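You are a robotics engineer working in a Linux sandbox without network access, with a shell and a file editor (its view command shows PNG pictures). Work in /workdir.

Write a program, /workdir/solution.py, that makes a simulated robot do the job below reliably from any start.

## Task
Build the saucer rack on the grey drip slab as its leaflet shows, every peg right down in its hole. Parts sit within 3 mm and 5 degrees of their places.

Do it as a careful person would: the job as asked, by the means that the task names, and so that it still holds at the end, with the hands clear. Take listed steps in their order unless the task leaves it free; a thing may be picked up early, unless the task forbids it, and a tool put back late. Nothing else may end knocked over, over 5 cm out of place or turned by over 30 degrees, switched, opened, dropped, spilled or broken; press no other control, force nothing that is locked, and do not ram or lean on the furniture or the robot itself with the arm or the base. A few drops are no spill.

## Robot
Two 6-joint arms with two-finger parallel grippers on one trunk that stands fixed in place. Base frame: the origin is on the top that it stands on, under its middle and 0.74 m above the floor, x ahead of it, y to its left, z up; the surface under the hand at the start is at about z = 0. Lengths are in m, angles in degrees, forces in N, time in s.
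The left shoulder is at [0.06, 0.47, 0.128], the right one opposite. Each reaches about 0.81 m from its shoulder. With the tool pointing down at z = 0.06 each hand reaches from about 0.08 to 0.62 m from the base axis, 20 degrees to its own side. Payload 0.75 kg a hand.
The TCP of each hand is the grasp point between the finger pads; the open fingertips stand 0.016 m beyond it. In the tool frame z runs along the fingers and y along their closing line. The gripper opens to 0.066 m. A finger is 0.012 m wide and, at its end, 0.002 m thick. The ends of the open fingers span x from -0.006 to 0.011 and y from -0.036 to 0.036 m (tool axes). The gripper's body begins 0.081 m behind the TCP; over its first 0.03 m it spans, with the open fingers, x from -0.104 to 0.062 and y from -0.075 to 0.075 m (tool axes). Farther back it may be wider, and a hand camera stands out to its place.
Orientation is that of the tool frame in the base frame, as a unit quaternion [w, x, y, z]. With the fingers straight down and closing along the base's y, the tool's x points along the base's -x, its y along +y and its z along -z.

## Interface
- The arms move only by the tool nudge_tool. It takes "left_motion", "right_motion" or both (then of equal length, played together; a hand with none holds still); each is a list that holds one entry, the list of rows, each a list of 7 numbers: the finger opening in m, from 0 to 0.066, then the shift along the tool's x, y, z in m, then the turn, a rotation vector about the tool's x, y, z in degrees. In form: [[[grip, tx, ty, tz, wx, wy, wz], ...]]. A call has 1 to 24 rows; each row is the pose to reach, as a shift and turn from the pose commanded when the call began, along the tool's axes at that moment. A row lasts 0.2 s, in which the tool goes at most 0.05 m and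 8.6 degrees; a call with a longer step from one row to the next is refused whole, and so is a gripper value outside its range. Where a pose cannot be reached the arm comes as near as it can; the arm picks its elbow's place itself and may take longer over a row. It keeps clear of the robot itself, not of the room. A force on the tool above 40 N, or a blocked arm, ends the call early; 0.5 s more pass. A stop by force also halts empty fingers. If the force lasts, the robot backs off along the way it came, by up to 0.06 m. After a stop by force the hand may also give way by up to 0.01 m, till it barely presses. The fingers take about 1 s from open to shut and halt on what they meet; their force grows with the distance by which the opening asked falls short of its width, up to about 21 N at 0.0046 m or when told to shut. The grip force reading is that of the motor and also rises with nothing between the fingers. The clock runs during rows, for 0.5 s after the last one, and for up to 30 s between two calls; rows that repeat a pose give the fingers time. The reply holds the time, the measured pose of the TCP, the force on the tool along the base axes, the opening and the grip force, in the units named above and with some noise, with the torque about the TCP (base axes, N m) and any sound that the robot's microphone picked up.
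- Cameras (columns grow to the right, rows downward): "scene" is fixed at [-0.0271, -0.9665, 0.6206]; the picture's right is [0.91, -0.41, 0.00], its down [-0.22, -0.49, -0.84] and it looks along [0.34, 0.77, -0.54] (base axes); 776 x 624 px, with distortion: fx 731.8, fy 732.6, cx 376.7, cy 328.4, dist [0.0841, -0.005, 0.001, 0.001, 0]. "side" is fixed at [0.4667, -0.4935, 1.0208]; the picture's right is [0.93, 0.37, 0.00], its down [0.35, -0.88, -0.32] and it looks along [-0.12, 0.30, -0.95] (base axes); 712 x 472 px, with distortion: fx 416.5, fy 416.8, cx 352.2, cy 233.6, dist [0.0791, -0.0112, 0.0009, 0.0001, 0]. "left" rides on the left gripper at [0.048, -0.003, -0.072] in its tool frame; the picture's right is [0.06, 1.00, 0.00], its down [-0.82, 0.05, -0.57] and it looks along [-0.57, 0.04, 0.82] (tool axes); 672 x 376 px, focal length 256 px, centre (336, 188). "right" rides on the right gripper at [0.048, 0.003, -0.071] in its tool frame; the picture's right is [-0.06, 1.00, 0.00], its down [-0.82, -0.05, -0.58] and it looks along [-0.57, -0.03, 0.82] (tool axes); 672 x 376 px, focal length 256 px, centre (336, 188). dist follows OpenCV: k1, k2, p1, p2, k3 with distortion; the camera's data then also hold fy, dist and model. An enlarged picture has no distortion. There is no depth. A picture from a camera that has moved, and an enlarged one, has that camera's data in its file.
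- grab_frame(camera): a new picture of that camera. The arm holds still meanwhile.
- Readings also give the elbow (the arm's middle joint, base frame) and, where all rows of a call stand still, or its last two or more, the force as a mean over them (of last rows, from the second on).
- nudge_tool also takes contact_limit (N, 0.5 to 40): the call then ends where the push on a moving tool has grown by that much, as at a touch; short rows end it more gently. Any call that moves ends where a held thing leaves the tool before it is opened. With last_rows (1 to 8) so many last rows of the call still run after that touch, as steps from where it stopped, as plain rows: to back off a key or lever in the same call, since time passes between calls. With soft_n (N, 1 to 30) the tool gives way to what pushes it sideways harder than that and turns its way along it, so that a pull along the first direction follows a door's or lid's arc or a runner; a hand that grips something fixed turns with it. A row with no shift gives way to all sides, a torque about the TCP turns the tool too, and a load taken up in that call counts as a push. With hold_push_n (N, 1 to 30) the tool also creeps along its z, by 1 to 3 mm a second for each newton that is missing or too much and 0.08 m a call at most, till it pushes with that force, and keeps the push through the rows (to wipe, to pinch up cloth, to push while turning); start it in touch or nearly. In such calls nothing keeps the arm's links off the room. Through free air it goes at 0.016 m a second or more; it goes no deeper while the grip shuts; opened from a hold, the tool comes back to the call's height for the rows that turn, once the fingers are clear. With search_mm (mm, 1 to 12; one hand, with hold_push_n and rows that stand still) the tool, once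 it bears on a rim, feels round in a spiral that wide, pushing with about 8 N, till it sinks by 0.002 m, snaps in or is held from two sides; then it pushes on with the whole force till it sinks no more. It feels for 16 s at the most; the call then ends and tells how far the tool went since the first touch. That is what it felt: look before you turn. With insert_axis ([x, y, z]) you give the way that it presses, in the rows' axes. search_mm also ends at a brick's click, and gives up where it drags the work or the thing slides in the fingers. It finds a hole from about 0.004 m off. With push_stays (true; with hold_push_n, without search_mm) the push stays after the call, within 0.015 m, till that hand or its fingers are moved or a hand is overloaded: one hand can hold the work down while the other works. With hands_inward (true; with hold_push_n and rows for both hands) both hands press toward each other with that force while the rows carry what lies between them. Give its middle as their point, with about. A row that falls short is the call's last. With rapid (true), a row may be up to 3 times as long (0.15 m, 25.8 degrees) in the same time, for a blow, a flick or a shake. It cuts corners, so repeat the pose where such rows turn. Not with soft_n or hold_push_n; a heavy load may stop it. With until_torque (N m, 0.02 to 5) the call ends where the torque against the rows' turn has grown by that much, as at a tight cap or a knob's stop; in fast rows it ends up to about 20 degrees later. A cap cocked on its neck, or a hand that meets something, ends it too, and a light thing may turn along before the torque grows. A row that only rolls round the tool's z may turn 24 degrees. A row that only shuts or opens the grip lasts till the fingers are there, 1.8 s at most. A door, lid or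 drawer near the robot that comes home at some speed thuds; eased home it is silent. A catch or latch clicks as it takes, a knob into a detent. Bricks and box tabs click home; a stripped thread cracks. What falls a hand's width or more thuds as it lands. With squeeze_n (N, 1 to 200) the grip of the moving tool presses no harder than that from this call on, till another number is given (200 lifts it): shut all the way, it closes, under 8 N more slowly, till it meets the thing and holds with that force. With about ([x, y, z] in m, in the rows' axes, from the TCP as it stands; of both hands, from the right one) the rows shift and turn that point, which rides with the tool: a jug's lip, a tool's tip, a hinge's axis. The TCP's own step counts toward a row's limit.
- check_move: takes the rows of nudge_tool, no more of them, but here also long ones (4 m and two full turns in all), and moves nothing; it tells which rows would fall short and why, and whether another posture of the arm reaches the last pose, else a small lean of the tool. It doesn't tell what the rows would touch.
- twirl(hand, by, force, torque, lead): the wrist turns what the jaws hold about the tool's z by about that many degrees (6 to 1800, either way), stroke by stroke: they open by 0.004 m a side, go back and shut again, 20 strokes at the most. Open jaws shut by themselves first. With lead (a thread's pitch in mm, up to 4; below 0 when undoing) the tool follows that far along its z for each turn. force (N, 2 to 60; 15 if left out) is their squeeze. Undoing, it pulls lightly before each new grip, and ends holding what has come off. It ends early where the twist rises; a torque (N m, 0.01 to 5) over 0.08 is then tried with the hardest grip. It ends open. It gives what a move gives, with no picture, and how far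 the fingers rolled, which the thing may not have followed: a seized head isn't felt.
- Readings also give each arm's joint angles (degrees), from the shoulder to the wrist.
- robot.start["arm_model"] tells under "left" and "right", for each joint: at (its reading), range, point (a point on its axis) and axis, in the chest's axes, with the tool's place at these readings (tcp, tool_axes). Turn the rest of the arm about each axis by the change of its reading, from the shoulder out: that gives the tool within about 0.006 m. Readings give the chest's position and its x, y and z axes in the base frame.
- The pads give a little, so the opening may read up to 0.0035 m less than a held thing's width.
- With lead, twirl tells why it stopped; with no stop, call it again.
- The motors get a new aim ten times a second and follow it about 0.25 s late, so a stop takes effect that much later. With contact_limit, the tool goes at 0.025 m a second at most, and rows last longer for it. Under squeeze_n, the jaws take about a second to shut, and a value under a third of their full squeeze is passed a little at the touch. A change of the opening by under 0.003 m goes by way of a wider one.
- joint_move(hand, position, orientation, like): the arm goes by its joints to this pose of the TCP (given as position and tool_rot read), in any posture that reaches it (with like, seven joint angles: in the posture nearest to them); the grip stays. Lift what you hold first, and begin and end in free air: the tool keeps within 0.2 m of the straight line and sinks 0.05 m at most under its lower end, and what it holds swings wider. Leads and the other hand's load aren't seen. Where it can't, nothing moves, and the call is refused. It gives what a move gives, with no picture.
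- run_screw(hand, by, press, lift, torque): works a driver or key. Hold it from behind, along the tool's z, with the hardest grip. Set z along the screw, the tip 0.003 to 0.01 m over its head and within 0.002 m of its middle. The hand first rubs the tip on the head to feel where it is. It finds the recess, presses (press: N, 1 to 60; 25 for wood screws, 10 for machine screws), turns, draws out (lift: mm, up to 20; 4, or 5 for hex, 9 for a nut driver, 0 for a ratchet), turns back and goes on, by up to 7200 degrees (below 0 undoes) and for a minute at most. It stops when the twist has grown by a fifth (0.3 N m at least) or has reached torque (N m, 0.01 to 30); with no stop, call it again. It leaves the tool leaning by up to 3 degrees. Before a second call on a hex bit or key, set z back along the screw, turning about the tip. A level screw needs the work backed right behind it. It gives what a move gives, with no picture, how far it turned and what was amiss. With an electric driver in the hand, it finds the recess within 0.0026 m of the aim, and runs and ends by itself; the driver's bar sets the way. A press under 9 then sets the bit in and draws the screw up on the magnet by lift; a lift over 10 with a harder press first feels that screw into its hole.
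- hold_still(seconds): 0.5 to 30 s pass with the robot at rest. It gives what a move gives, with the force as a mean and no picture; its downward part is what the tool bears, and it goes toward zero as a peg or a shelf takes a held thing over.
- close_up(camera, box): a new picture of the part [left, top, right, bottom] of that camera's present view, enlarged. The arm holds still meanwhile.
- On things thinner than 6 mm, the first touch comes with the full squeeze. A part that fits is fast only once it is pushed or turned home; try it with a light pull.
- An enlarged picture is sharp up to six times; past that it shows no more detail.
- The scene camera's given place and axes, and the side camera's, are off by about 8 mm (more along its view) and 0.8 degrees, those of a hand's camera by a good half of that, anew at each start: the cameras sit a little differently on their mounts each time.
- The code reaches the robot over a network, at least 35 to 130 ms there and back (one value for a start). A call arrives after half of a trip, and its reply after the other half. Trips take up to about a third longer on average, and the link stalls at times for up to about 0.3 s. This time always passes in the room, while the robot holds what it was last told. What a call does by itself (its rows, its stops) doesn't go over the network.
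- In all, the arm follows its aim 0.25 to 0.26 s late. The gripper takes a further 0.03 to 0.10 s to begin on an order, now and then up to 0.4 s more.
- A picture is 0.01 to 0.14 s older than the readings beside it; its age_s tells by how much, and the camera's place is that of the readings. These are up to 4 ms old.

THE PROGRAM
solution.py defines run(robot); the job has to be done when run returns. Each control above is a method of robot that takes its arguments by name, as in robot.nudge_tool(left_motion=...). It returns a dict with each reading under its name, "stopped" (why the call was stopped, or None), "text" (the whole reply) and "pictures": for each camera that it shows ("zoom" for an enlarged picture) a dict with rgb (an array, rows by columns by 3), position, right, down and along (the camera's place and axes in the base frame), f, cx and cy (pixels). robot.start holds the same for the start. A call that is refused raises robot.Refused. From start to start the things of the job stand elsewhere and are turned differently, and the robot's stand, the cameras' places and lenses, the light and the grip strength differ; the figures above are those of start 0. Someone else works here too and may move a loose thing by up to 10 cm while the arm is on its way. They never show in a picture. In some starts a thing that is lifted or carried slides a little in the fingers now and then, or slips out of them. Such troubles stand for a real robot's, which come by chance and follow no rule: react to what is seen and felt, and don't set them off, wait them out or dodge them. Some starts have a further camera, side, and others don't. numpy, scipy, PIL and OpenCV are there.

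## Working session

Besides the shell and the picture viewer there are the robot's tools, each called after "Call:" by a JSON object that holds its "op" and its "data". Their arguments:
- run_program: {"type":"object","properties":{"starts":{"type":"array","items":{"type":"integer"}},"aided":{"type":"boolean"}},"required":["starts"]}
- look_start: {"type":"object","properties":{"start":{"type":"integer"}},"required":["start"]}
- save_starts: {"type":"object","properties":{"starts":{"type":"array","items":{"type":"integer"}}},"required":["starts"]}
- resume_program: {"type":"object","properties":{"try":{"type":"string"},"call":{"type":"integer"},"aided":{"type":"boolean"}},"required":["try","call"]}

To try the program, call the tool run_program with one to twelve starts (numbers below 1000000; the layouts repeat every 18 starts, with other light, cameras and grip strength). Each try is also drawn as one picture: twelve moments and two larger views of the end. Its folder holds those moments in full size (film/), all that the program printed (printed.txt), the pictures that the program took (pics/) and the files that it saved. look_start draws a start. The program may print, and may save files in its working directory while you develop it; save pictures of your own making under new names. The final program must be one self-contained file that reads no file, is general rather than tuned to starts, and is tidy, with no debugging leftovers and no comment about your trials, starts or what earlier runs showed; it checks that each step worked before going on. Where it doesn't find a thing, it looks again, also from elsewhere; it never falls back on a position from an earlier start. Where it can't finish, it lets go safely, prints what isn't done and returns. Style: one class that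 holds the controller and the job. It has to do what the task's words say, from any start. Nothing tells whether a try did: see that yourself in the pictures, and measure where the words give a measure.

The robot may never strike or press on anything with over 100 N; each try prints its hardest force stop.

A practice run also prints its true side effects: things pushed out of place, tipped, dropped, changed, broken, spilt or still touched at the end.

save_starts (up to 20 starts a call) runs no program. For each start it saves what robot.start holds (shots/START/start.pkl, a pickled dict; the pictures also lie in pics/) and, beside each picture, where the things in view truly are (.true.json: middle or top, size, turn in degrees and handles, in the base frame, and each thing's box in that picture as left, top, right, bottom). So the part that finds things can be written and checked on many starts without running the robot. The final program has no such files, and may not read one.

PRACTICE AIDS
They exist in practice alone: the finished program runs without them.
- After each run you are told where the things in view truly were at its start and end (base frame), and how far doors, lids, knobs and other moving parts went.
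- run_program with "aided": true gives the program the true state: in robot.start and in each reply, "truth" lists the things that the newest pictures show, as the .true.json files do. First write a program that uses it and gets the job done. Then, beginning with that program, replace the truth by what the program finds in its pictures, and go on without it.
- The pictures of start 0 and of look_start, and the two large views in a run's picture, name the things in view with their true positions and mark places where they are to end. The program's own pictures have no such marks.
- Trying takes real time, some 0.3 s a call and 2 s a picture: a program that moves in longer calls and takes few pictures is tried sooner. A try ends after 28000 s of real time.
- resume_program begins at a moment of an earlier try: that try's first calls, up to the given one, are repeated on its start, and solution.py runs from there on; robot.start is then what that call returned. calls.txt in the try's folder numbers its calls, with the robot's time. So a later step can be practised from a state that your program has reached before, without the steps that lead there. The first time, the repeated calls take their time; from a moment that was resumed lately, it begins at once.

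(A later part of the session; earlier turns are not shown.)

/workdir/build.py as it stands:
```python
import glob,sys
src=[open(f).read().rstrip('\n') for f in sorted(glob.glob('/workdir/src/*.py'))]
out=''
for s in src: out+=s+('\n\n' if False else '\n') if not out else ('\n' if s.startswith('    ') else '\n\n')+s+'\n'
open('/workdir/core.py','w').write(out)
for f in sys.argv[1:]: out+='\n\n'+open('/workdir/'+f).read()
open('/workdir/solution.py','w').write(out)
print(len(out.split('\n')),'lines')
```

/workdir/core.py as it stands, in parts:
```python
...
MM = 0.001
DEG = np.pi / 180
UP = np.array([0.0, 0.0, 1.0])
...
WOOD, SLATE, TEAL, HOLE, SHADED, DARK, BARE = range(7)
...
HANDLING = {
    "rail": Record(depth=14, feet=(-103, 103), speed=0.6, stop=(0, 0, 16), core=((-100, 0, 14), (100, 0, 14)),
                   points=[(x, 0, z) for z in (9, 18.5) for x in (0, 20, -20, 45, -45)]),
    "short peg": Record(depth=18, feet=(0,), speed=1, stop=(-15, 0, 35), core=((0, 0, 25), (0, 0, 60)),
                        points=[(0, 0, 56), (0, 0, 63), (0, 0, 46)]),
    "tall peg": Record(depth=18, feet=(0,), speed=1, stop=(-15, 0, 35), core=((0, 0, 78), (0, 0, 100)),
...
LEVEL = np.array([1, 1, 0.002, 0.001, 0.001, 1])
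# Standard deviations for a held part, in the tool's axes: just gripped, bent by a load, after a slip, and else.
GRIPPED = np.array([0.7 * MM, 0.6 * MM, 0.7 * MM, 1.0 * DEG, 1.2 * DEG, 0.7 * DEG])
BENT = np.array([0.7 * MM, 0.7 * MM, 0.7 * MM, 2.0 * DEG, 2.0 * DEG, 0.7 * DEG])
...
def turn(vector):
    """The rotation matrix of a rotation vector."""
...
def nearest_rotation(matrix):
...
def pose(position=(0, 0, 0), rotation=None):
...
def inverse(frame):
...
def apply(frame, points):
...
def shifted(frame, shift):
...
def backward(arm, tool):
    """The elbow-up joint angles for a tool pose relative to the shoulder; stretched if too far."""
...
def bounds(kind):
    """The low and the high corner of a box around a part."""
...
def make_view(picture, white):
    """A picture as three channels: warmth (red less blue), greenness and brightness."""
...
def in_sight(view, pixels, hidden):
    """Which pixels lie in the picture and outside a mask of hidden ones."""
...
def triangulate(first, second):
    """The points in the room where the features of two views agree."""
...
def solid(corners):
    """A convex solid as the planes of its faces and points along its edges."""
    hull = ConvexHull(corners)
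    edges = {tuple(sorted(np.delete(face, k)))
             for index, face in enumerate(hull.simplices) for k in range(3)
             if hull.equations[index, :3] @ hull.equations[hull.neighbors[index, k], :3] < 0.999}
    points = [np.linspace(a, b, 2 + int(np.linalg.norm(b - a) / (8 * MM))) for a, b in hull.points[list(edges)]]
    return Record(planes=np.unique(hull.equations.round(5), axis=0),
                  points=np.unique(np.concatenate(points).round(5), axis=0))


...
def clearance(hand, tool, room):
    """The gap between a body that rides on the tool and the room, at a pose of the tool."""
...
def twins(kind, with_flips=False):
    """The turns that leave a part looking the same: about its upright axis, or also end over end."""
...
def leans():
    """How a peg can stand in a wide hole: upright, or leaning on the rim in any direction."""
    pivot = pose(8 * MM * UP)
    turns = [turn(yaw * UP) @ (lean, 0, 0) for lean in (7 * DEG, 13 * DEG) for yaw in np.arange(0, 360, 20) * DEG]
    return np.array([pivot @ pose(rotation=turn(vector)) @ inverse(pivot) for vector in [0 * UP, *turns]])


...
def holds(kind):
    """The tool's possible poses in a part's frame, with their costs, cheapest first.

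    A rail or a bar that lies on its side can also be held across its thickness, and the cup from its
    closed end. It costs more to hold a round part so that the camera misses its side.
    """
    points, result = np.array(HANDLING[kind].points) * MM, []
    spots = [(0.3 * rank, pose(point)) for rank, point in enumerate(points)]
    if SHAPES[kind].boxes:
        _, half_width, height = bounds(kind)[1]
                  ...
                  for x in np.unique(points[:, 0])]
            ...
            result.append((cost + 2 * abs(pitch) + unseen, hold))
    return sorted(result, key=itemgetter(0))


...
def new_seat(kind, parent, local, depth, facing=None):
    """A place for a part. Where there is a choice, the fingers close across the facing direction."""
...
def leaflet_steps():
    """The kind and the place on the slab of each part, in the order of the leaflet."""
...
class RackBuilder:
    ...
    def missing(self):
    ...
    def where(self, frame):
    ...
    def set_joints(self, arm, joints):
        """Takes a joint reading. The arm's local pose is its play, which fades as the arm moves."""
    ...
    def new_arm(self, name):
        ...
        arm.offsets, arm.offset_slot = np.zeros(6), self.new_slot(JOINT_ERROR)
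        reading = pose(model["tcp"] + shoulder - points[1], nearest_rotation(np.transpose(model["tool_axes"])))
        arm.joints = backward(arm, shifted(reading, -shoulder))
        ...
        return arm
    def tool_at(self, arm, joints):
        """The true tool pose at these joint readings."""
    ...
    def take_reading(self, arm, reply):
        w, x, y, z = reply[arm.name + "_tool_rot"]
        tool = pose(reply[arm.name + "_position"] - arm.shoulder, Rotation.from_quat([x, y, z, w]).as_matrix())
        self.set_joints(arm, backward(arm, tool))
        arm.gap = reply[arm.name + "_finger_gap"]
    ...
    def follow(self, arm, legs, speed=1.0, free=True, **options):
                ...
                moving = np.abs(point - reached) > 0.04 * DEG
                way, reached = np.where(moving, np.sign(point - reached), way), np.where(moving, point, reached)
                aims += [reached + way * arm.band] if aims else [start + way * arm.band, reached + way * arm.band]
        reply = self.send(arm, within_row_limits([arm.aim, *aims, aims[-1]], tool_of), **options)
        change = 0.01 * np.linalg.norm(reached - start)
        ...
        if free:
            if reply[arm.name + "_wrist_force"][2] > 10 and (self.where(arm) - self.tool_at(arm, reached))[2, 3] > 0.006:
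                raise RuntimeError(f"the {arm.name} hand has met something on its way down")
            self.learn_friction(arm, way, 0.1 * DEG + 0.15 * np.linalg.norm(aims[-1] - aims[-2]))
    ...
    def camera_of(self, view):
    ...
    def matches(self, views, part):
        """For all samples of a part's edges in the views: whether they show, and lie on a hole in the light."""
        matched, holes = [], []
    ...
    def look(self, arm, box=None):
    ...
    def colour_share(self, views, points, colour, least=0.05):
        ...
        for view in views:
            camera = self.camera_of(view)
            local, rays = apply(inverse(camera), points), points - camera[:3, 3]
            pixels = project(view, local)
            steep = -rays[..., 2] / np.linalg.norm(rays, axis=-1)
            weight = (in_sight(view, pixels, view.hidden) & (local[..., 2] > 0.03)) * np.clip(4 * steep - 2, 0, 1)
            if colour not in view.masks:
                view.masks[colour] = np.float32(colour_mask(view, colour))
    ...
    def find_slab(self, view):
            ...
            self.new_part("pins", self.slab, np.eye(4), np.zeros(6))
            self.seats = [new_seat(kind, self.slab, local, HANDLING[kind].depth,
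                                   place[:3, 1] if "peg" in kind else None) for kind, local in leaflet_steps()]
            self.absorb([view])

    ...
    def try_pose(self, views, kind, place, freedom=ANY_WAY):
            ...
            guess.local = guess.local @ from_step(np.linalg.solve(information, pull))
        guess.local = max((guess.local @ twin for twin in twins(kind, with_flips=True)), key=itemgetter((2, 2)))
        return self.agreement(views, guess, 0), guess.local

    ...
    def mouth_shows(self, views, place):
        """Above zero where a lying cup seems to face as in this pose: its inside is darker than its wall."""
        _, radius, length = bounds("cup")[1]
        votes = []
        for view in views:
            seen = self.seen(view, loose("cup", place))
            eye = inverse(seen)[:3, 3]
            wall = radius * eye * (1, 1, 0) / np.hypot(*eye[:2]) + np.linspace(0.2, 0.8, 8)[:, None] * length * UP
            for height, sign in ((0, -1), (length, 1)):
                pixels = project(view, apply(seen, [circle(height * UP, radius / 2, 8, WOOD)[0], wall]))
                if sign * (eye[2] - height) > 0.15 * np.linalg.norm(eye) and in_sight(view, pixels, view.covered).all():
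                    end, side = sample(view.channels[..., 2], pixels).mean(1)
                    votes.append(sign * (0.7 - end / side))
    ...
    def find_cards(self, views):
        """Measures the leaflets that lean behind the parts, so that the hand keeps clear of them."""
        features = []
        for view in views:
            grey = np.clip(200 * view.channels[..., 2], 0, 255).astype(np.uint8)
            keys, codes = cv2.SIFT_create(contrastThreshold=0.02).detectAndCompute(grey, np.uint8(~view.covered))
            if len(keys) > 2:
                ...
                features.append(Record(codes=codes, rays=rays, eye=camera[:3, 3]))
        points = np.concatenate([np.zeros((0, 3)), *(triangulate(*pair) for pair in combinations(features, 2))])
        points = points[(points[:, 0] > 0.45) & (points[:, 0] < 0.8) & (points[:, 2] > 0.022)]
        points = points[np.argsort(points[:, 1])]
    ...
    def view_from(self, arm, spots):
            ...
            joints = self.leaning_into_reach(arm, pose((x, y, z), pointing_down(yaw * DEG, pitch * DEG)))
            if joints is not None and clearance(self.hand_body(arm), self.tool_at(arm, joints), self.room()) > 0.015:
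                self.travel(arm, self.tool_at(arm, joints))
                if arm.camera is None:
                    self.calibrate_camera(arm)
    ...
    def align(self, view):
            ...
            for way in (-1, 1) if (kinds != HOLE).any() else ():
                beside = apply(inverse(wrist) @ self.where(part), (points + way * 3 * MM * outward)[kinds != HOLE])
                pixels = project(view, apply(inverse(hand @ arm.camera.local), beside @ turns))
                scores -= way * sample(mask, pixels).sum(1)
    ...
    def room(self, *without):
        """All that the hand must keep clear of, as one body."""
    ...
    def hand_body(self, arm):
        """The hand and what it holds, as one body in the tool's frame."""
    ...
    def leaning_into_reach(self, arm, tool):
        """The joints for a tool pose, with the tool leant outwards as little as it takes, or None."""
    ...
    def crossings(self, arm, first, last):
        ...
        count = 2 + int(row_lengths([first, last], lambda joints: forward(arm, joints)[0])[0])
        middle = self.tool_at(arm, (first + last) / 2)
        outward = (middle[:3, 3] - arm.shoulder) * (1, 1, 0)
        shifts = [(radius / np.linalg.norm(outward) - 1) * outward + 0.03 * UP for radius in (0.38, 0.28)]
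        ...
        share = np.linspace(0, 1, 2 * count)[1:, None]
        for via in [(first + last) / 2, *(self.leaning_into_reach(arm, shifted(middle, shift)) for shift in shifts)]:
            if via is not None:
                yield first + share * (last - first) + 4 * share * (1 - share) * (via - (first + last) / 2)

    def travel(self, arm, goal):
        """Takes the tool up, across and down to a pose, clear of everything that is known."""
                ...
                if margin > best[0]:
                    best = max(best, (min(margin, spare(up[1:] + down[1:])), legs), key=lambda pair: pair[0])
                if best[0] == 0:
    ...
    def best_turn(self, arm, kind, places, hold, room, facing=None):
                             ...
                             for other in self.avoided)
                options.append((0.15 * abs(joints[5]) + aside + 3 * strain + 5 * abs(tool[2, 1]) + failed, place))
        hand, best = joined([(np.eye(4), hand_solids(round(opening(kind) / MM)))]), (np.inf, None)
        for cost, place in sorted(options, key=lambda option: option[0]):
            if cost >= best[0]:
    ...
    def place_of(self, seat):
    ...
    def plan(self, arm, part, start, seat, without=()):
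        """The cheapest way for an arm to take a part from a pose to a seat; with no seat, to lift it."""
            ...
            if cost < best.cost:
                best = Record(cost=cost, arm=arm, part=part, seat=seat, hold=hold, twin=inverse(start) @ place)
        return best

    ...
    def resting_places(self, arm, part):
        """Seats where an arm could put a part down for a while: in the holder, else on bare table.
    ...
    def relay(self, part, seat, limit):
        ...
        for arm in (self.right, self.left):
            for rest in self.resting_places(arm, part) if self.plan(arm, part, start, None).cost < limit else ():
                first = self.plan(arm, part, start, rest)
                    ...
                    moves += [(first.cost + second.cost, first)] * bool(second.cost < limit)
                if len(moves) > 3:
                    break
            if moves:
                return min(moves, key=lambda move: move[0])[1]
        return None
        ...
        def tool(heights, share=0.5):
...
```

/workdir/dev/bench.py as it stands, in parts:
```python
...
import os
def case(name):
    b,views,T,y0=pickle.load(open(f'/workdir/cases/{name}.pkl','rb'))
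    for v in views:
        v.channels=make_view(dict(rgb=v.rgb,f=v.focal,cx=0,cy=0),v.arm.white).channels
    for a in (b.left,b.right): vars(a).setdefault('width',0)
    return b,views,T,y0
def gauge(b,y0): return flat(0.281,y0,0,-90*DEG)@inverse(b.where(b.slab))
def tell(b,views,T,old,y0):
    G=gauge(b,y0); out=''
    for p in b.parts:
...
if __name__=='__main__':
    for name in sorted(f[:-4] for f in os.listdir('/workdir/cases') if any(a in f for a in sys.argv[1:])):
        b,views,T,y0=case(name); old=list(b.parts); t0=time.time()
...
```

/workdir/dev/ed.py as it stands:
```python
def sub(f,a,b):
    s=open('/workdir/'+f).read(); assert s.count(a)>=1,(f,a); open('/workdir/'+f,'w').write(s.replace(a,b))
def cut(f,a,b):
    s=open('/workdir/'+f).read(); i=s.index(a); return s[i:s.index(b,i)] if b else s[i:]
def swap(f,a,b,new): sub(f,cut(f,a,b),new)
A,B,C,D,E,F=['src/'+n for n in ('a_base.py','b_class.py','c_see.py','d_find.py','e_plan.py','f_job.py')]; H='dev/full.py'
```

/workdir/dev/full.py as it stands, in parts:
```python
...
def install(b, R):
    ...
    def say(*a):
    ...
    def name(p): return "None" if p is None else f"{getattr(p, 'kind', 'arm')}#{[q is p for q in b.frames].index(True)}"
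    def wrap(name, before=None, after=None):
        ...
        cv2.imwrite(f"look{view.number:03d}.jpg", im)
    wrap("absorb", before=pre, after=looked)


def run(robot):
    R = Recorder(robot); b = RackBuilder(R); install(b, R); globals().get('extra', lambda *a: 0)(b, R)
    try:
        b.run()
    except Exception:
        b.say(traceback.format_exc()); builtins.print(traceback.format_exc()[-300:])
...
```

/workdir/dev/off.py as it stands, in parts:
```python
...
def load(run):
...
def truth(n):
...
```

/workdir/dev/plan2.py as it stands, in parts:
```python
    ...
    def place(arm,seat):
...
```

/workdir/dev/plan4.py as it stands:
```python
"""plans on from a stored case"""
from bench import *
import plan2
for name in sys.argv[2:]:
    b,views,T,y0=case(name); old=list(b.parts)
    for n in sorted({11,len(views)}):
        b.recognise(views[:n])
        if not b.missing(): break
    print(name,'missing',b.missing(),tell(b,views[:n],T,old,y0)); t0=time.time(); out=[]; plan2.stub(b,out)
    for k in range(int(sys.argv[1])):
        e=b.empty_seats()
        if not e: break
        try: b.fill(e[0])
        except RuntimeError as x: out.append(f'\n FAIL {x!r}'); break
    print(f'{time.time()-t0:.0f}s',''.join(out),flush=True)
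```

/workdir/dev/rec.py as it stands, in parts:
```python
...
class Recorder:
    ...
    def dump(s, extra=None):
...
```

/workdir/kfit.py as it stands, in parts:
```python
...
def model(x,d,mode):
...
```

```bash
cd /workdir/dev; cat > e1.py <<'EOF'
from ed import *
sub(A,"# Standard deviations for a held part, in the tool's axes: just gripped, bent by a load, after a slip, and else.",
"# Standard deviations for a held part, in the tool's axes: just gripped, bent by a load, after a slip,\n# and added at each look.")
sub(A,'''    points = [np.linspace(a, b, 2 + int(np.linalg.norm(b - a) / (8 * MM))) for a, b in hull.points[list(edges)]]''',
'''    points = [np.linspace(a, b, 2 + int(np.linalg.norm(b - a) / (8 * MM)))
              for a, b in hull.points[list(edges)]]''')
sub(A,'''    turns = [turn(yaw * UP) @ (lean, 0, 0) for lean in (7 * DEG, 13 * DEG) for yaw in np.arange(0, 360, 20) * DEG]''',
'''    turns = [turn(yaw * DEG * UP) @ (lean * DEG, 0, 0) for lean in (7, 13) for yaw in range(0, 360, 20)]''')
sub(B,'''        reading = pose(model["tcp"] + shoulder - points[1], nearest_rotation(np.transpose(model["tool_axes"])))''',
'''        rotation = nearest_rotation(np.transpose(model["tool_axes"]))
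        reading = pose(model["tcp"] + shoulder - points[1], rotation)''')
sub(B,'''        tool = pose(reply[arm.name + "_position"] - arm.shoulder, Rotation.from_quat([x, y, z, w]).as_matrix())
        self.set_joints(arm, backward(arm, tool))''',
'''        rotation = Rotation.from_quat([x, y, z, w]).as_matrix()
        self.set_joints(arm, backward(arm, pose(reply[arm.name + "_position"] - arm.shoulder, rotation)))''')
sub(B,'''                way, reached = np.where(moving, np.sign(point - reached), way), np.where(moving, point, reached)
                aims += [reached + way * arm.band] if aims else [start + way * arm.band, reached + way * arm.band]
''','''                way = np.where(moving, np.sign(point - reached), way)
                reached = np.where(moving, point, reached)
                if not aims:
                    aims.append(start + way * arm.band)
                aims.append(reached + way * arm.band)
''')
sub(B,'''            if reply[arm.name + "_wrist_force"][2] > 10 and (self.where(arm) - self.tool_at(arm, reached))[2, 3] > 0.006:
''','''            too_high = (self.where(arm) - self.tool_at(arm, reached))[2, 3] > 6 * MM
            if too_high and reply[arm.name + "_wrist_force"][2] > 10:
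''')
sub(C,'''"""For all samples of a part's edges in the views: whether they show, and lie on a hole in the light."""''',
'''"""For all samples of a part's edges in the views: whether they show, and lie on a lit hole."""''')
sub(D,'''            weight = (in_sight(view, pixels, view.hidden) & (local[..., 2] > 0.03)) * np.clip(4 * steep - 2, 0, 1)
''','''            visible = in_sight(view, pixels, view.hidden) & (local[..., 2] > 0.03)
            weight = visible * np.clip(4 * steep - 2, 0, 1)
''')
sub(D,'''            self.seats = [new_seat(kind, self.slab, local, HANDLING[kind].depth,
                                   place[:3, 1] if "peg" in kind else None) for kind, local in leaflet_steps()]
''','''            for kind, local in leaflet_steps():
                facing = place[:3, 1] if "peg" in kind else None
                self.seats.append(new_seat(kind, self.slab, local, HANDLING[kind].depth, facing))
''')
sub(D,'''        guess.local = max((guess.local @ twin for twin in twins(kind, with_flips=True)), key=itemgetter((2, 2)))
''','''        alike = [guess.local @ twin for twin in twins(kind, with_flips=True)]
        guess.local = max(alike, key=itemgetter((2, 2)))
''')
sub(D,'''        _, radius, length = bounds("cup")[1]
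        votes = []
''','''        _, radius, length = bounds("cup")[1]
        axis, votes = np.linspace(0.2, 0.8, 8)[:, None] * length * UP, []
''')
sub(D,'''np.hypot(*eye[:2]) + np.linspace(0.2, 0.8, 8)[:, None] * length * UP
''','''np.hypot(*eye[:2]) + axis
''')
sub(D,'''                if sign * (eye[2] - height) > 0.15 * np.linalg.norm(eye) and in_sight(view, pixels, view.covered).all():
''','''                facing = sign * (eye[2] - height) > 0.15 * np.linalg.norm(eye)
                if facing and in_sight(view, pixels, view.covered).all():
''')
sub(D,'''        features = []
        for view in views:
            grey''','''        sift, features = cv2.SIFT_create(contrastThreshold=0.02), []
        for view in views:
            grey''')
sub(D,"cv2.SIFT_create(contrastThreshold=0.02).detectAndCompute","sift.detectAndCompute")
sub(D,'''                camera = self.camera_of(view)
                rays = np.c_[(cv2.KeyPoint_convert(keys) - 0.25 - view.centre) / view.focal, np.ones(len(keys))]
''','''                camera, pixels = self.camera_of(view), cv2.KeyPoint_convert(keys) - 0.25
                rays = np.c_[(pixels - view.centre) / view.focal, np.ones(len(keys))]
''')
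sub(D,'''        points = np.concatenate([np.zeros((0, 3)), *(triangulate(*pair) for pair in combinations(features, 2))])
''','''        points = [triangulate(*pair) for pair in combinations(features, 2)]
        points = np.concatenate([np.zeros((0, 3)), *points])
''')
sub(D,'''            if joints is not None and clearance(self.hand_body(arm), self.tool_at(arm, joints), self.room()) > 0.015:
                self.travel(arm, self.tool_at(arm, joints))
''','''            tool = None if joints is None else self.tool_at(arm, joints)
            if tool is not None and clearance(self.hand_body(arm), tool, self.room()) > 15 * MM:
                self.travel(arm, tool)
''')
sub(D,'''                beside = apply(inverse(wrist) @ self.where(part), (points + way * 3 * MM * outward)[kinds != HOLE])
''','''                beside = (points + way * 3 * MM * outward)[kinds != HOLE]
                beside = apply(inverse(wrist) @ self.where(part), beside)
''')
sub(E,'''        for via in [(first + last) / 2, *(self.leaning_into_reach(arm, shifted(middle, shift)) for shift in shifts)]:
            if via is not None:
                yield first + share * (last - first) + 4 * share * (1 - share) * (via - (first + last) / 2)
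''','''        for via in [halfway] + [self.leaning_into_reach(arm, shifted(middle, shift)) for shift in shifts]:
            if via is not None:
                yield first + share * (last - first) + 4 * share * (1 - share) * (via - halfway)
''')
sub(E,'''        middle = self.tool_at(arm, (first + last) / 2)
''','''        halfway = (first + last) / 2
        middle = self.tool_at(arm, halfway)
''')
sub(E,'''                options.append((0.15 * abs(joints[5]) + aside + 3 * strain + 5 * abs(tool[2, 1]) + failed, place))
''','''                cost = 0.15 * abs(joints[5]) + aside + 3 * strain + 5 * abs(tool[2, 1]) + failed
                options.append((cost, place))
''')
sub(E,'''                best = Record(cost=cost, arm=arm, part=part, seat=seat, hold=hold, twin=inverse(start) @ place)
''','''                twin = inverse(start) @ place
                best = Record(cost=cost, arm=arm, part=part, seat=seat, hold=hold, twin=twin)
''')
swap(E,'''            for rest in self.resting_places(arm, part) if''','''                if len(moves) > 3''','''            if self.plan(arm, part, start, None).cost >= limit:
                continue
            for rest in self.resting_places(arm, part):
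                first = self.plan(arm, part, start, rest)
                if first.cost < limit:
                    second = self.plan(self.right, part, self.place_of(rest), seat)
                    if second.cost < limit:
                        moves.append((first.cost + second.cost, first))
''')
sub(E,"min(moves, key=lambda move: move[0])[1]","min(moves, key=itemgetter(0))[1]")
sub(E,"key=lambda pair: pair[0])","key=itemgetter(0))")
sub(E,"sorted(options, key=lambda option: option[0])","sorted(options, key=itemgetter(0))")
EOF
python3 e1.py; cd ..; python3 build.py; python3 dev/lint.py; cd dev; export OMP_NUM_THREADS=1; (python3 plan2.py 15 0 > /tmp/a.txt 2>&1 &) ; python3 det4.py 013_start90 013_start97; python3 bench.py 014_108_6; sleep 5; cat /tmp/a.txt
```

```text
1970 lines
unused ['__init__']
tool_at {'self'}
joints_for {'self'}
holds_it {'self'}
learn_friction {'self'}
hand_body {'self'}
attrs only stored []
013_start90 39s  FALLEN ['cup', 'bar'] h0.94 r0.90 c1.00 b0.82 t0.86 s0.96
013_start97 17s   h0.92 r0.89 c1.00 b0.74 t0.87 s0.99
014_108_6 11  15s  cup in None [ 174. -343.   27.] lean 90 agree 1.00 | err [-0.   0.1 -0.3] tilt 90 axis [ 0.73 -0.69 -0.  ]
15 5s [] r0.7/p0/[0,0,9] <z46>LEFT:r1.4/p32/[0,0,9] <z92>->rest[ 0.45 -0.07] r0.7/p0/[0,0,9] <z49>s0.2/p0/[0,0,56] s0.3/p0/[0,0,56] s0.3/p0/[0,0,56] s0.5/p0/[0,0,63] s0.6/p0/[0,0,56] s1.2/p18/[0,0,63] t0.1/p0/[0,0,78] t0.1/p0/[0,0,78] t0.5/p0/[0,0,78] t0.5/p10/[0,0,78] b0.2/p0/[0,0,8] b0.4/p0/[0,0,8] c0.1/p0/[0,0,62] <z37>
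0 4s [] r0.6/p0/[0,0,9] <z43>r0.7/p0/[0,0,9] <z43>s0.2/p0/[0,0,56] s0.2/p0/[0,0,56] s0.2/p0/[0,0,56] s0.5/p10/[0,0,56] s0.7/p10/[0,0,56] s3.2/p32/[0,0,63] t0.2/p0/[0,0,78] t0.1/p0/[0,0,78] t0.9/p18/[0,0,78] t0.8/p18/[0,0,78] b0.3/p0/[0,0,8] b0.2/p0/[0,0,8] c0.1/p0/[0,0,62] <z37>
```

```bash
cd /workdir/dev; cat > e1.py <<'EOF'
from ed import *
sub(H,'''    wrap("absorb", before=pre, after=looked)
''','''    wrap("absorb", before=pre, after=looked)
    stored = [0]
    def store(views):
        state = {k: v for k, v in vars(b).items() if not callable(v) and k != "robot"}
        slim = [Record(**{**vars(v), "channels": None, "masks": {}}) for v in views]
        pickle.dump((state, slim), open(f"case{stored[0]}.pkl", "wb")); say("  CASE", stored[0], len(views), b.missing()); stored[0] += 1
    wrap("recognise", before=store)
''')
sub('dev/bench.py','''def case(name):
''','''def case(name):
    if ':' in name:
        run,j=name.split(':'); state,views=pickle.load(open(f'/workdir/runs/{run}/case{j}.pkl','rb')); b=object.__new__(RackBuilder); vars(b).update(state); T={}
        n=int(run.split('start')[1])%18; y0=-0.25 if n in (2,5,16) else -0.3 if n==17 else -0.2
        for v in views:
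            v.rgb=cv2.imdecode(v.png,1); v.channels=make_view(dict(rgb=v.rgb,f=v.focal,cx=0,cy=0),v.arm.white).channels
            for t in (v.truth['things'] if isinstance(v.truth,dict) else v.truth or []): T[t['name'],tuple(np.round(t['centre'],2))]=t
        return b,views,list(T.values()),y0
''')
sub('dev/bench.py',"for name in sorted(f[:-4] for f in os.listdir('/workdir/cases') if any(a in f for a in sys.argv[1:])):","for name in [a for a in sys.argv[1:] if ':' in a] or sorted(f[:-4] for f in os.listdir('/workdir/cases') if any(a in f for a in sys.argv[1:])):")
EOF
python3 e1.py; cd ..; python3 build.py dev/rec.py dev/drop.py dev/full.py; cp core.py dev/core015.py
```

```text
2107 lines
```

Call:
{"op": "run_program", "data": {"starts": [126,128,131,134,137,140,141,143], "aided": true}}

```text
start 126: the program ran to its end; ended at 947 s after 580 calls; force stops 0; side effects: none; picture: runs/015_start126/film.png
truly, at the start (base frame, m): peg rail middle [0.382, -0.193, 0.009], turned 85.0 degrees; peg rail middle [0.45, -0.235, 0.009], turned 88.0 degrees; tall peg middle [0.34, 0.071, 0.062], turned 102.0 degrees; tall peg middle [0.392, 0.036, 0.062], turned 102.0 degrees; short peg middle [0.21, 0.044, 0.041], turned 102.0 degrees; short peg middle [0.305, 0.018, 0.041], turned 102.0 degrees; short peg middle [0.219, 0.0, 0.041], turned 102.0 degrees; short peg middle [0.296, 0.062, 0.041], turned 102.0 degrees; short peg middle [0.349, 0.027, 0.041], turned 102.0 degrees; short peg middle [0.383, 0.08, 0.041], turned 102.0 degrees; tall peg middle [0.253, 0.053, 0.062], turned 102.0 degrees; tall peg middle [0.262, 0.009, 0.062], turned 102.0 degrees; handle bar middle [0.372, -0.427, 0.006], turned 66.0 degrees; handle bar middle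 [0.498, -0.523, 0.006], turned -20.0 degrees; teaspoon holder middle [0.152, -0.276, 0.04], turned -16.0 degrees; peg holder middle [0.301, 0.04, 0.011], turned -78.0 degrees
truly, at the end (base frame, m): peg rail middle [0.241, -0.163, 0.021], turned 90.0 degrees; peg rail middle [0.321, -0.165, 0.021], turned 90.0 degrees; tall peg middle [0.241, -0.084, 0.068], turned 45.0 degrees; tall peg middle [0.242, -0.243, 0.068], turned 45.0 degrees; short peg middle [0.321, -0.204, 0.047], turned 60.0 degrees; short peg middle [0.321, -0.125, 0.047], turned 60.0 degrees; short peg middle [0.321, -0.164, 0.047], turned 60.0 degrees; short peg middle [0.241, -0.164, 0.047], turned 91.0 degrees; short peg middle [0.241, -0.124, 0.047], turned 45.0 degrees; short peg middle [0.241, -0.203, 0.047], turned 91.0 degrees; tall peg middle [0.321, -0.244, 0.068], turned 30.0 degrees; tall peg middle [0.321, -0.084, 0.068], turned 30.0 degrees; handle bar middle [0.281, -0.084, 0.118], turned -1.0 degrees; handle bar middle [0.282, -0.244, 0.118], turned -1.0 degrees; teaspoon holder middle [0.281, -0.317, 0.052], turned 33.0 degrees; gas ring middle [0.346, 0.46, 0.042], turned -90.0 degrees
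The rack is built.

start 128: the program ran to its end; ended at 1199 s after 728 calls; force stops 0; side effects: none; picture: runs/015_start128/film.png
truly, at the start (base frame, m): peg rail middle [0.399, -0.237, 0.009], turned 84.0 degrees; peg rail middle [0.467, -0.268, 0.009], turned 87.0 degrees; tall peg middle [0.335, 0.042, 0.062], turned 93.0 degrees; tall peg middle [0.381, 0.0, 0.062], turned 93.0 degrees; short peg middle [0.203, 0.035, 0.041], turned 93.0 degrees; short peg middle [0.293, -0.004, 0.041], turned 93.0 degrees; short peg middle [0.206, -0.008, 0.041], turned 93.0 degrees; short peg middle [0.291, 0.04, 0.041], turned 93.0 degrees; short peg middle [0.337, -0.002, 0.041], turned 93.0 degrees; short peg middle [0.379, 0.044, 0.041], turned 93.0 degrees; tall peg middle [0.247, 0.038, 0.062], turned 93.0 degrees; tall peg middle [0.25, -0.006, 0.062], turned 93.0 degrees; handle bar middle [0.397, -0.45, 0.006], turned -104.0 degrees; handle bar middle [0.296, -0.555, 0.006], turned -156.0 degrees; teaspoon holder middle [0.238, -0.466, 0.04], turned -143.0 degrees; peg holder middle [0.292, 0.018, 0.011], turned -87.0 degrees
truly, at the end (base frame, m): peg rail middle [0.241, -0.213, 0.021], turned 90.0 degrees; peg rail middle [0.321, -0.214, 0.021], turned 90.0 degrees; tall peg middle [0.241, -0.134, 0.068], turned 32.0 degrees; tall peg middle [0.241, -0.294, 0.068], turned 45.0 degrees; short peg middle [0.241, -0.174, 0.047], turned 66.0 degrees; short peg middle [0.321, -0.174, 0.047], turned 60.0 degrees; short peg middle [0.321, -0.214, 0.047], turned 60.0 degrees; short peg middle [0.321, -0.254, 0.047], turned 60.0 degrees; short peg middle [0.242, -0.214, 0.047], turned 45.0 degrees; short peg middle [0.24,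 -0.253, 0.047], turned -18.0 degrees; tall peg middle [0.321, -0.294, 0.068], turned 30.0 degrees; tall peg middle [0.322, -0.134, 0.068], turned 30.0 degrees; handle bar middle [0.365, -0.199, 0.006], turned -78.0 degrees; handle bar middle [0.282, -0.134, 0.118], turned 180.0 degrees; teaspoon holder middle [0.238, -0.466, 0.04], turned -143.0 degrees; gas ring middle [0.346, 0.41, 0.042], turned -90.0 degrees
Not in place: bar, cup.

start 131: the program ran to its end; ended at 1061 s after 631 calls; force stops 0; side effects: none; picture: runs/015_start131/film.png
truly, at the start (base frame, m): peg rail middle [0.119, -0.269, 0.009], turned 57.0 degrees; peg rail middle [0.442, -0.119, 0.009], turned -111.0 degrees; tall peg middle [0.308, 0.048, 0.062], turned 91.0 degrees; tall peg middle [0.353, 0.004, 0.062], turned 91.0 degrees; short peg middle [0.176, 0.046, 0.041], turned 91.0 degrees; short peg middle [0.265, 0.003, 0.041], turned 91.0 degrees; short peg middle [0.177, 0.002, 0.041], turned 91.0 degrees; short peg middle [0.264, 0.047, 0.041], turned 91.0 degrees; short peg middle [0.309, 0.004, 0.041], turned 91.0 degrees; short peg middle [0.352, 0.048, 0.041], turned 91.0 degrees; tall peg middle [0.22, 0.046, 0.062], turned 91.0 degrees; tall peg middle [0.221, 0.002, 0.062], turned 91.0 degrees; handle bar middle [0.38, -0.39, 0.006], turned -87.0 degrees; handle bar middle [0.471, -0.55, 0.006], turned -5.0 degrees; teaspoon holder middle [0.278, -0.53, 0.04], turned 77.0 degrees; peg holder middle [0.264, 0.025, 0.011], turned -89.0 degrees
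truly, at the end (base frame, m): peg rail middle [0.321, -0.213, 0.021], turned 90.0 degrees; peg rail middle [0.241, -0.213, 0.021], turned -90.0 degrees; tall peg middle [0.241, -0.293, 0.068], turned 30.0 degrees; tall peg middle [0.241, -0.133, 0.068], turned 121.0 degrees; short peg middle [0.241, -0.174, 0.047], turned 60.0 degrees; short peg middle [0.321, -0.173, 0.047], turned 60.0 degrees; short peg middle [0.321, -0.254, 0.047], turned 61.0 degrees; short peg middle [0.321, -0.213, 0.047], turned 61.0 degrees; short peg middle [0.24, -0.214, 0.047], turned 45.0 degrees; short peg middle [0.241, -0.254, 0.047], turned 1.0 degrees; tall peg middle [0.321, -0.293, 0.068], turned 15.0 degrees; tall peg middle [0.32, -0.133, 0.068], turned 15.0 degrees; handle bar middle [0.281, -0.133, 0.118], turned 180.0 degrees; handle bar middle [0.281, -0.293, 0.118], turned 0.0 degrees; teaspoon holder middle [0.281, -0.369, 0.052], turned 120.0 degrees; gas ring middle [0.346, 0.41, 0.042], turned -90.0 degrees
The rack is built.

start 134: the program ran to its end; ended at 1946 s after 1031 calls; force stops 0; side effects: saucer cup on the floor; picture: runs/015_start134/film.png
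truly, at the start (base frame, m): peg rail middle [0.397, -0.188, 0.009], turned 91.0 degrees; peg rail middle [0.463, -0.305, 0.009], turned -95.0 degrees; tall peg middle [0.36, 0.059, 0.062], turned 74.0 degrees; tall peg middle [0.39, 0.005, 0.062], turned 74.0 degrees; short peg middle [0.233, 0.097, 0.041], turned 74.0 degrees; short peg middle [0.305, 0.029, 0.041], turned 74.0 degrees; short peg middle [0.221, 0.054, 0.041], turned 74.0 degrees; short peg middle [0.318, 0.072, 0.041], turned 74.0 degrees; short peg middle [0.348, 0.017, 0.041], turned 74.0 degrees; short peg middle [0.402, 0.047, 0.041], turned 74.0 degrees; tall peg middle [0.276, 0.084, 0.062], turned 74.0 degrees; tall peg middle [0.263, 0.042, 0.062], turned 74.0 degrees; handle bar middle [0.234, -0.457, 0.006], turned -176.0 degrees; handle bar middle [0.326, -0.397, 0.006], turned 170.0 degrees; teaspoon holder middle [0.458, -0.482, 0.04], turned 154.0 degrees; gas ring middle [0.346, 0.46, 0.042], turned -90.0 degrees
truly, at the end (base frame, m): peg rail middle [0.241, -0.163, 0.021], turned 90.0 degrees; peg rail middle [0.321, -0.164, 0.021], turned -90.0 degrees; tall peg middle [0.241, -0.243, 0.068], turned 14.0 degrees; tall peg middle [0.321, -0.243, 0.068], turned 15.0 degrees; short peg middle [0.241, -0.124, 0.047], turned 45.0 degrees; short peg middle [0.321, -0.124, 0.047], turned 60.0 degrees; short peg middle [0.321, -0.164, 0.047], turned 60.0 degrees; short peg middle [0.242, -0.164, 0.047], turned 0.0 degrees; short peg middle [0.321, -0.204, 0.047], turned 1.0 degrees; short peg middle [0.241, -0.204, 0.047], turned 0.0 degrees; tall peg middle [0.241, -0.083, 0.068], turned 1.0 degrees; tall peg middle [0.321, -0.084, 0.068], turned 1.0 degrees; handle bar middle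 [0.281, -0.243, 0.118], turned 0.0 degrees; handle bar middle [0.281, -0.083, 0.118], turned 180.0 degrees; teaspoon holder middle [0.467, -0.315, -0.713], turned -44.0 degrees; gas ring middle [0.346, 0.46, 0.042], turned -90.0 degrees
Not in place: cup.

start 137: the program ran to its end; ended at 1488 s after 773 calls; force stops 0; side effects: none; picture: runs/015_start137/film.png
truly, at the start (base frame, m): peg rail middle [0.4, -0.142, 0.009], turned 85.0 degrees; peg rail middle [0.455, -0.2, 0.009], turned 90.0 degrees; tall peg middle [0.355, 0.092, 0.062], turned 75.0 degrees; tall peg middle [0.387, 0.038, 0.062], turned 75.0 degrees; short peg middle [0.227, 0.125, 0.041], turned 75.0 degrees; short peg middle [0.302, 0.06, 0.041], turned 75.0 degrees; short peg middle [0.216, 0.083, 0.041], turned 75.0 degrees; short peg middle [0.313, 0.103, 0.041], turned 75.0 degrees; short peg middle [0.344, 0.049, 0.041], turned 75.0 degrees; short peg middle [0.398, 0.081, 0.041], turned 75.0 degrees; tall peg middle [0.27, 0.114, 0.062], turned 75.0 degrees; tall peg middle [0.259, 0.071, 0.062], turned 75.0 degrees; handle bar middle [0.423, -0.44, 0.006], turned -37.0 degrees; handle bar middle [0.492, -0.254, 0.006], turned 89.0 degrees; teaspoon holder middle [0.297, -0.447, 0.04], turned 43.0 degrees; peg holder middle [0.307, 0.082, 0.011], turned -105.0 degrees
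truly, at the end (base frame, m): peg rail middle [0.241, -0.163, 0.021], turned 90.0 degrees; peg rail middle [0.32, -0.163, 0.021], turned 90.0 degrees; tall peg middle [0.24, -0.243, 0.068], turned 15.0 degrees; tall peg middle [0.32, -0.244, 0.068], turned 15.0 degrees; short peg middle [0.241, -0.124, 0.047], turned 31.0 degrees; short peg middle [0.32, -0.164, 0.047], turned -45.0 degrees; short peg middle [0.321, -0.204, 0.047], turned 45.0 degrees; short peg middle [0.241, -0.164, 0.047], turned 15.0 degrees; short peg middle [0.321, -0.123, 0.047], turned 45.0 degrees; short peg middle [0.241, -0.204, 0.047], turned 1.0 degrees; tall peg middle [0.24, -0.084, 0.068], turned 0.0 degrees; tall peg middle [0.32, -0.084, 0.068], turned 1.0 degrees; handle bar middle [0.281, -0.243, 0.118], turned 0.0 degrees; handle bar middle [0.281, -0.083, 0.118], turned 0.0 degrees; teaspoon holder middle [0.281, -0.318, 0.052], turned 68.0 degrees; gas ring middle [0.346, 0.46, 0.042], turned -90.0 degrees
The rack is built.

start 140: the program ran to its end; ended at 1026 s after 622 calls; force stops 0; side effects: none; picture: runs/015_start140/film.png
truly, at the start (base frame, m): peg rail middle [0.387, -0.239, 0.009], turned -97.0 degrees; peg rail middle [0.456, -0.181, 0.009], turned -86.0 degrees; tall peg middle [0.318, 0.057, 0.062], turned 63.0 degrees; tall peg middle [0.337, -0.002, 0.062], turned 63.0 degrees; short peg middle [0.201, 0.118, 0.041], turned 63.0 degrees; short peg middle [0.259, 0.039, 0.041], turned 63.0 degrees; short peg middle [0.181, 0.079, 0.041], turned 63.0 degrees; short peg middle [0.279, 0.078, 0.041], turned 63.0 degrees; short peg middle [0.298, 0.018, 0.041], turned 63.0 degrees; short peg middle [0.357, 0.037, 0.041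], turned 63.0 degrees; tall peg middle [0.24, 0.098, 0.062], turned 63.0 degrees; tall peg middle [0.22, 0.059, 0.062], turned 63.0 degrees; handle bar middle [0.386, -0.407, 0.006], turned -169.0 degrees; handle bar middle [0.522, -0.476, 0.006], turned 145.0 degrees; teaspoon holder middle [0.269, -0.488, 0.04], turned 39.0 degrees; peg holder middle [0.269, 0.058, 0.011], turned -117.0 degrees
truly, at the end (base frame, m): peg rail middle [0.321, -0.164, 0.021], turned -90.0 degrees; peg rail middle [0.241, -0.164, 0.021], turned -90.0 degrees; tall peg middle [0.24, -0.083, 0.068], turned 0.0 degrees; tall peg middle [0.321, -0.085, 0.068], turned 0.0 degrees; short peg middle [0.242, -0.204, 0.047], turned 30.0 degrees; short peg middle [0.321, -0.124, 0.047], turned -60.0 degrees; short peg middle [0.321, -0.164, 0.047], turned -59.0 degrees; short peg middle [0.241, -0.164, 0.047], turned 0.0 degrees; short peg middle [0.321, -0.205, 0.047], turned 0.0 degrees; short peg middle [0.241, -0.124, 0.047], turned 0.0 degrees; tall peg middle [0.241, -0.243, 0.068], turned -15.0 degrees; tall peg middle [0.322, -0.244, 0.068], turned -14.0 degrees; handle bar middle [0.281, -0.084, 0.118], turned 180.0 degrees; handle bar middle [0.281, -0.244, 0.118], turned 180.0 degrees; teaspoon holder middle [0.281, -0.317, 0.052], turned 102.0 degrees; gas ring middle [0.346, 0.46, 0.042], turned -90.0 degrees
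The rack is built.

start 141: the program ran to its end; ended at 1071 s after 637 calls; force stops 0; side effects: none; picture: runs/015_start141/film.png
truly, at the start (base frame, m): peg rail middle [0.498, 0.125, 0.009], turned -179.0 degrees; peg rail middle [0.418, -0.146, 0.009], turned -84.0 degrees; tall peg middle [0.308, 0.062, 0.062], turned 86.0 degrees; tall peg middle [0.349, 0.015, 0.062], turned 86.0 degrees; short peg middle [0.176, 0.071, 0.041], turned 86.0 degrees; short peg middle [0.261, 0.021, 0.041], turned 86.0 degrees; short peg middle [0.173, 0.027, 0.041], turned 86.0 degrees; short peg middle [0.264, 0.065, 0.041], turned 86.0 degrees; short peg middle [0.305, 0.018, 0.041], turned 86.0 degrees; short peg middle [0.352, 0.059, 0.041], turned 86.0 degrees; tall peg middle [0.22, 0.068, 0.062], turned 86.0 degrees; tall peg middle [0.217, 0.024, 0.062], turned 86.0 degrees; handle bar middle [0.406, -0.385, 0.006], turned -142.0 degrees; handle bar middle [0.49, -0.475, 0.006], turned -167.0 degrees; teaspoon holder middle [0.243, -0.419, 0.04], turned -168.0 degrees; peg holder middle [0.263, 0.043, 0.011], turned -94.0 degrees
truly, at the end (base frame, m): peg rail middle [0.321, -0.163, 0.021], turned 90.0 degrees; peg rail middle [0.241, -0.163, 0.021], turned -90.0 degrees; tall peg middle [0.241, -0.243, 0.068], turned 15.0 degrees; tall peg middle [0.322, -0.084, 0.068], turned 30.0 degrees; short peg middle [0.32, -0.204, 0.047], turned 60.0 degrees; short peg middle [0.321, -0.124, 0.047], turned 60.0 degrees; short peg middle [0.321, -0.164, 0.047], turned 60.0 degrees; short peg middle [0.241, -0.124, 0.047], turned 75.0 degrees; short peg middle [0.241, -0.164, 0.047], turned 1.0 degrees; short peg middle [0.241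, -0.203, 0.047], turned 1.0 degrees; tall peg middle [0.242, -0.083, 0.068], turned 14.0 degrees; tall peg middle [0.321, -0.243, 0.068], turned 14.0 degrees; handle bar middle [0.282, -0.084, 0.118], turned 179.0 degrees; handle bar middle [0.281, -0.244, 0.118], turned 180.0 degrees; teaspoon holder middle [0.282, -0.317, 0.052], turned -116.0 degrees; gas ring middle [0.346, 0.46, 0.042], turned -90.0 degrees
The rack is built.

start 143: the program ran to its end; ended at 1319 s after 719 calls; force stops 0; side effects: none; picture: runs/015_start143/film.png
truly, at the start (base frame, m): peg rail middle [0.393, -0.261, 0.009], turned -96.0 degrees; peg rail middle [0.467, -0.266, 0.009], turned -104.0 degrees; tall peg middle [0.25, -0.026, 0.062], turned 103.0 degrees; tall peg middle [0.303, -0.059, 0.062], turned 103.0 degrees; short peg middle [0.121, -0.056, 0.041], turned 103.0 degrees; short peg middle [0.217, -0.079, 0.041], turned 103.0 degrees; short peg middle [0.131, -0.099, 0.041], turned 103.0 degrees; short peg middle [0.207, -0.036, 0.041], turned 103.0 degrees; short peg middle [0.26, -0.069, 0.041], turned 103.0 degrees; short peg middle [0.293, -0.016, 0.041], turned 103.0 degrees; tall peg middle [0.164, -0.046, 0.062], turned 103.0 degrees; tall peg middle [0.174, -0.089, 0.062], turned 103.0 degrees; handle bar middle [0.432, -0.438, 0.006], turned -24.0 degrees; handle bar middle [0.262, -0.512, 0.006], turned 13.0 degrees; teaspoon holder middle [0.55, -0.583, 0.04], turned 171.0 degrees; burner crown middle [0.456, 0.525, 0.011], turned -20.0 degrees
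truly, at the end (base frame, m): peg rail middle [0.241, -0.263, 0.021], turned 90.0 degrees; peg rail middle [0.321, -0.264, 0.021], turned -90.0 degrees; tall peg middle [0.241, -0.183, 0.068], turned 30.0 degrees; tall peg middle [0.321, -0.184, 0.068], turned 45.0 degrees; short peg middle [0.24, -0.304, 0.047], turned 120.0 degrees; short peg middle [0.321, -0.224, 0.047], turned 60.0 degrees; short peg middle [0.32, -0.304, 0.047], turned 61.0 degrees; short peg middle [0.321, -0.263, 0.047], turned 77.0 degrees; short peg middle [0.241, -0.223, 0.047], turned 45.0 degrees; short peg middle [0.241, -0.264, 0.047], turned 0.0 degrees; tall peg middle [0.241, -0.343, 0.068], turned 30.0 degrees; tall peg middle [0.32, -0.343, 0.068], turned 30.0 degrees; handle bar middle [0.281, -0.184, 0.118], turned 179.0 degrees; handle bar middle [0.281, -0.344, 0.118], turned 0.0 degrees; teaspoon holder middle [0.281, -0.417, 0.052], turned -4.0 degrees; drip slab middle [0.281, -0.3, 0.013], turned -90.0 degrees
The rack is built.
```

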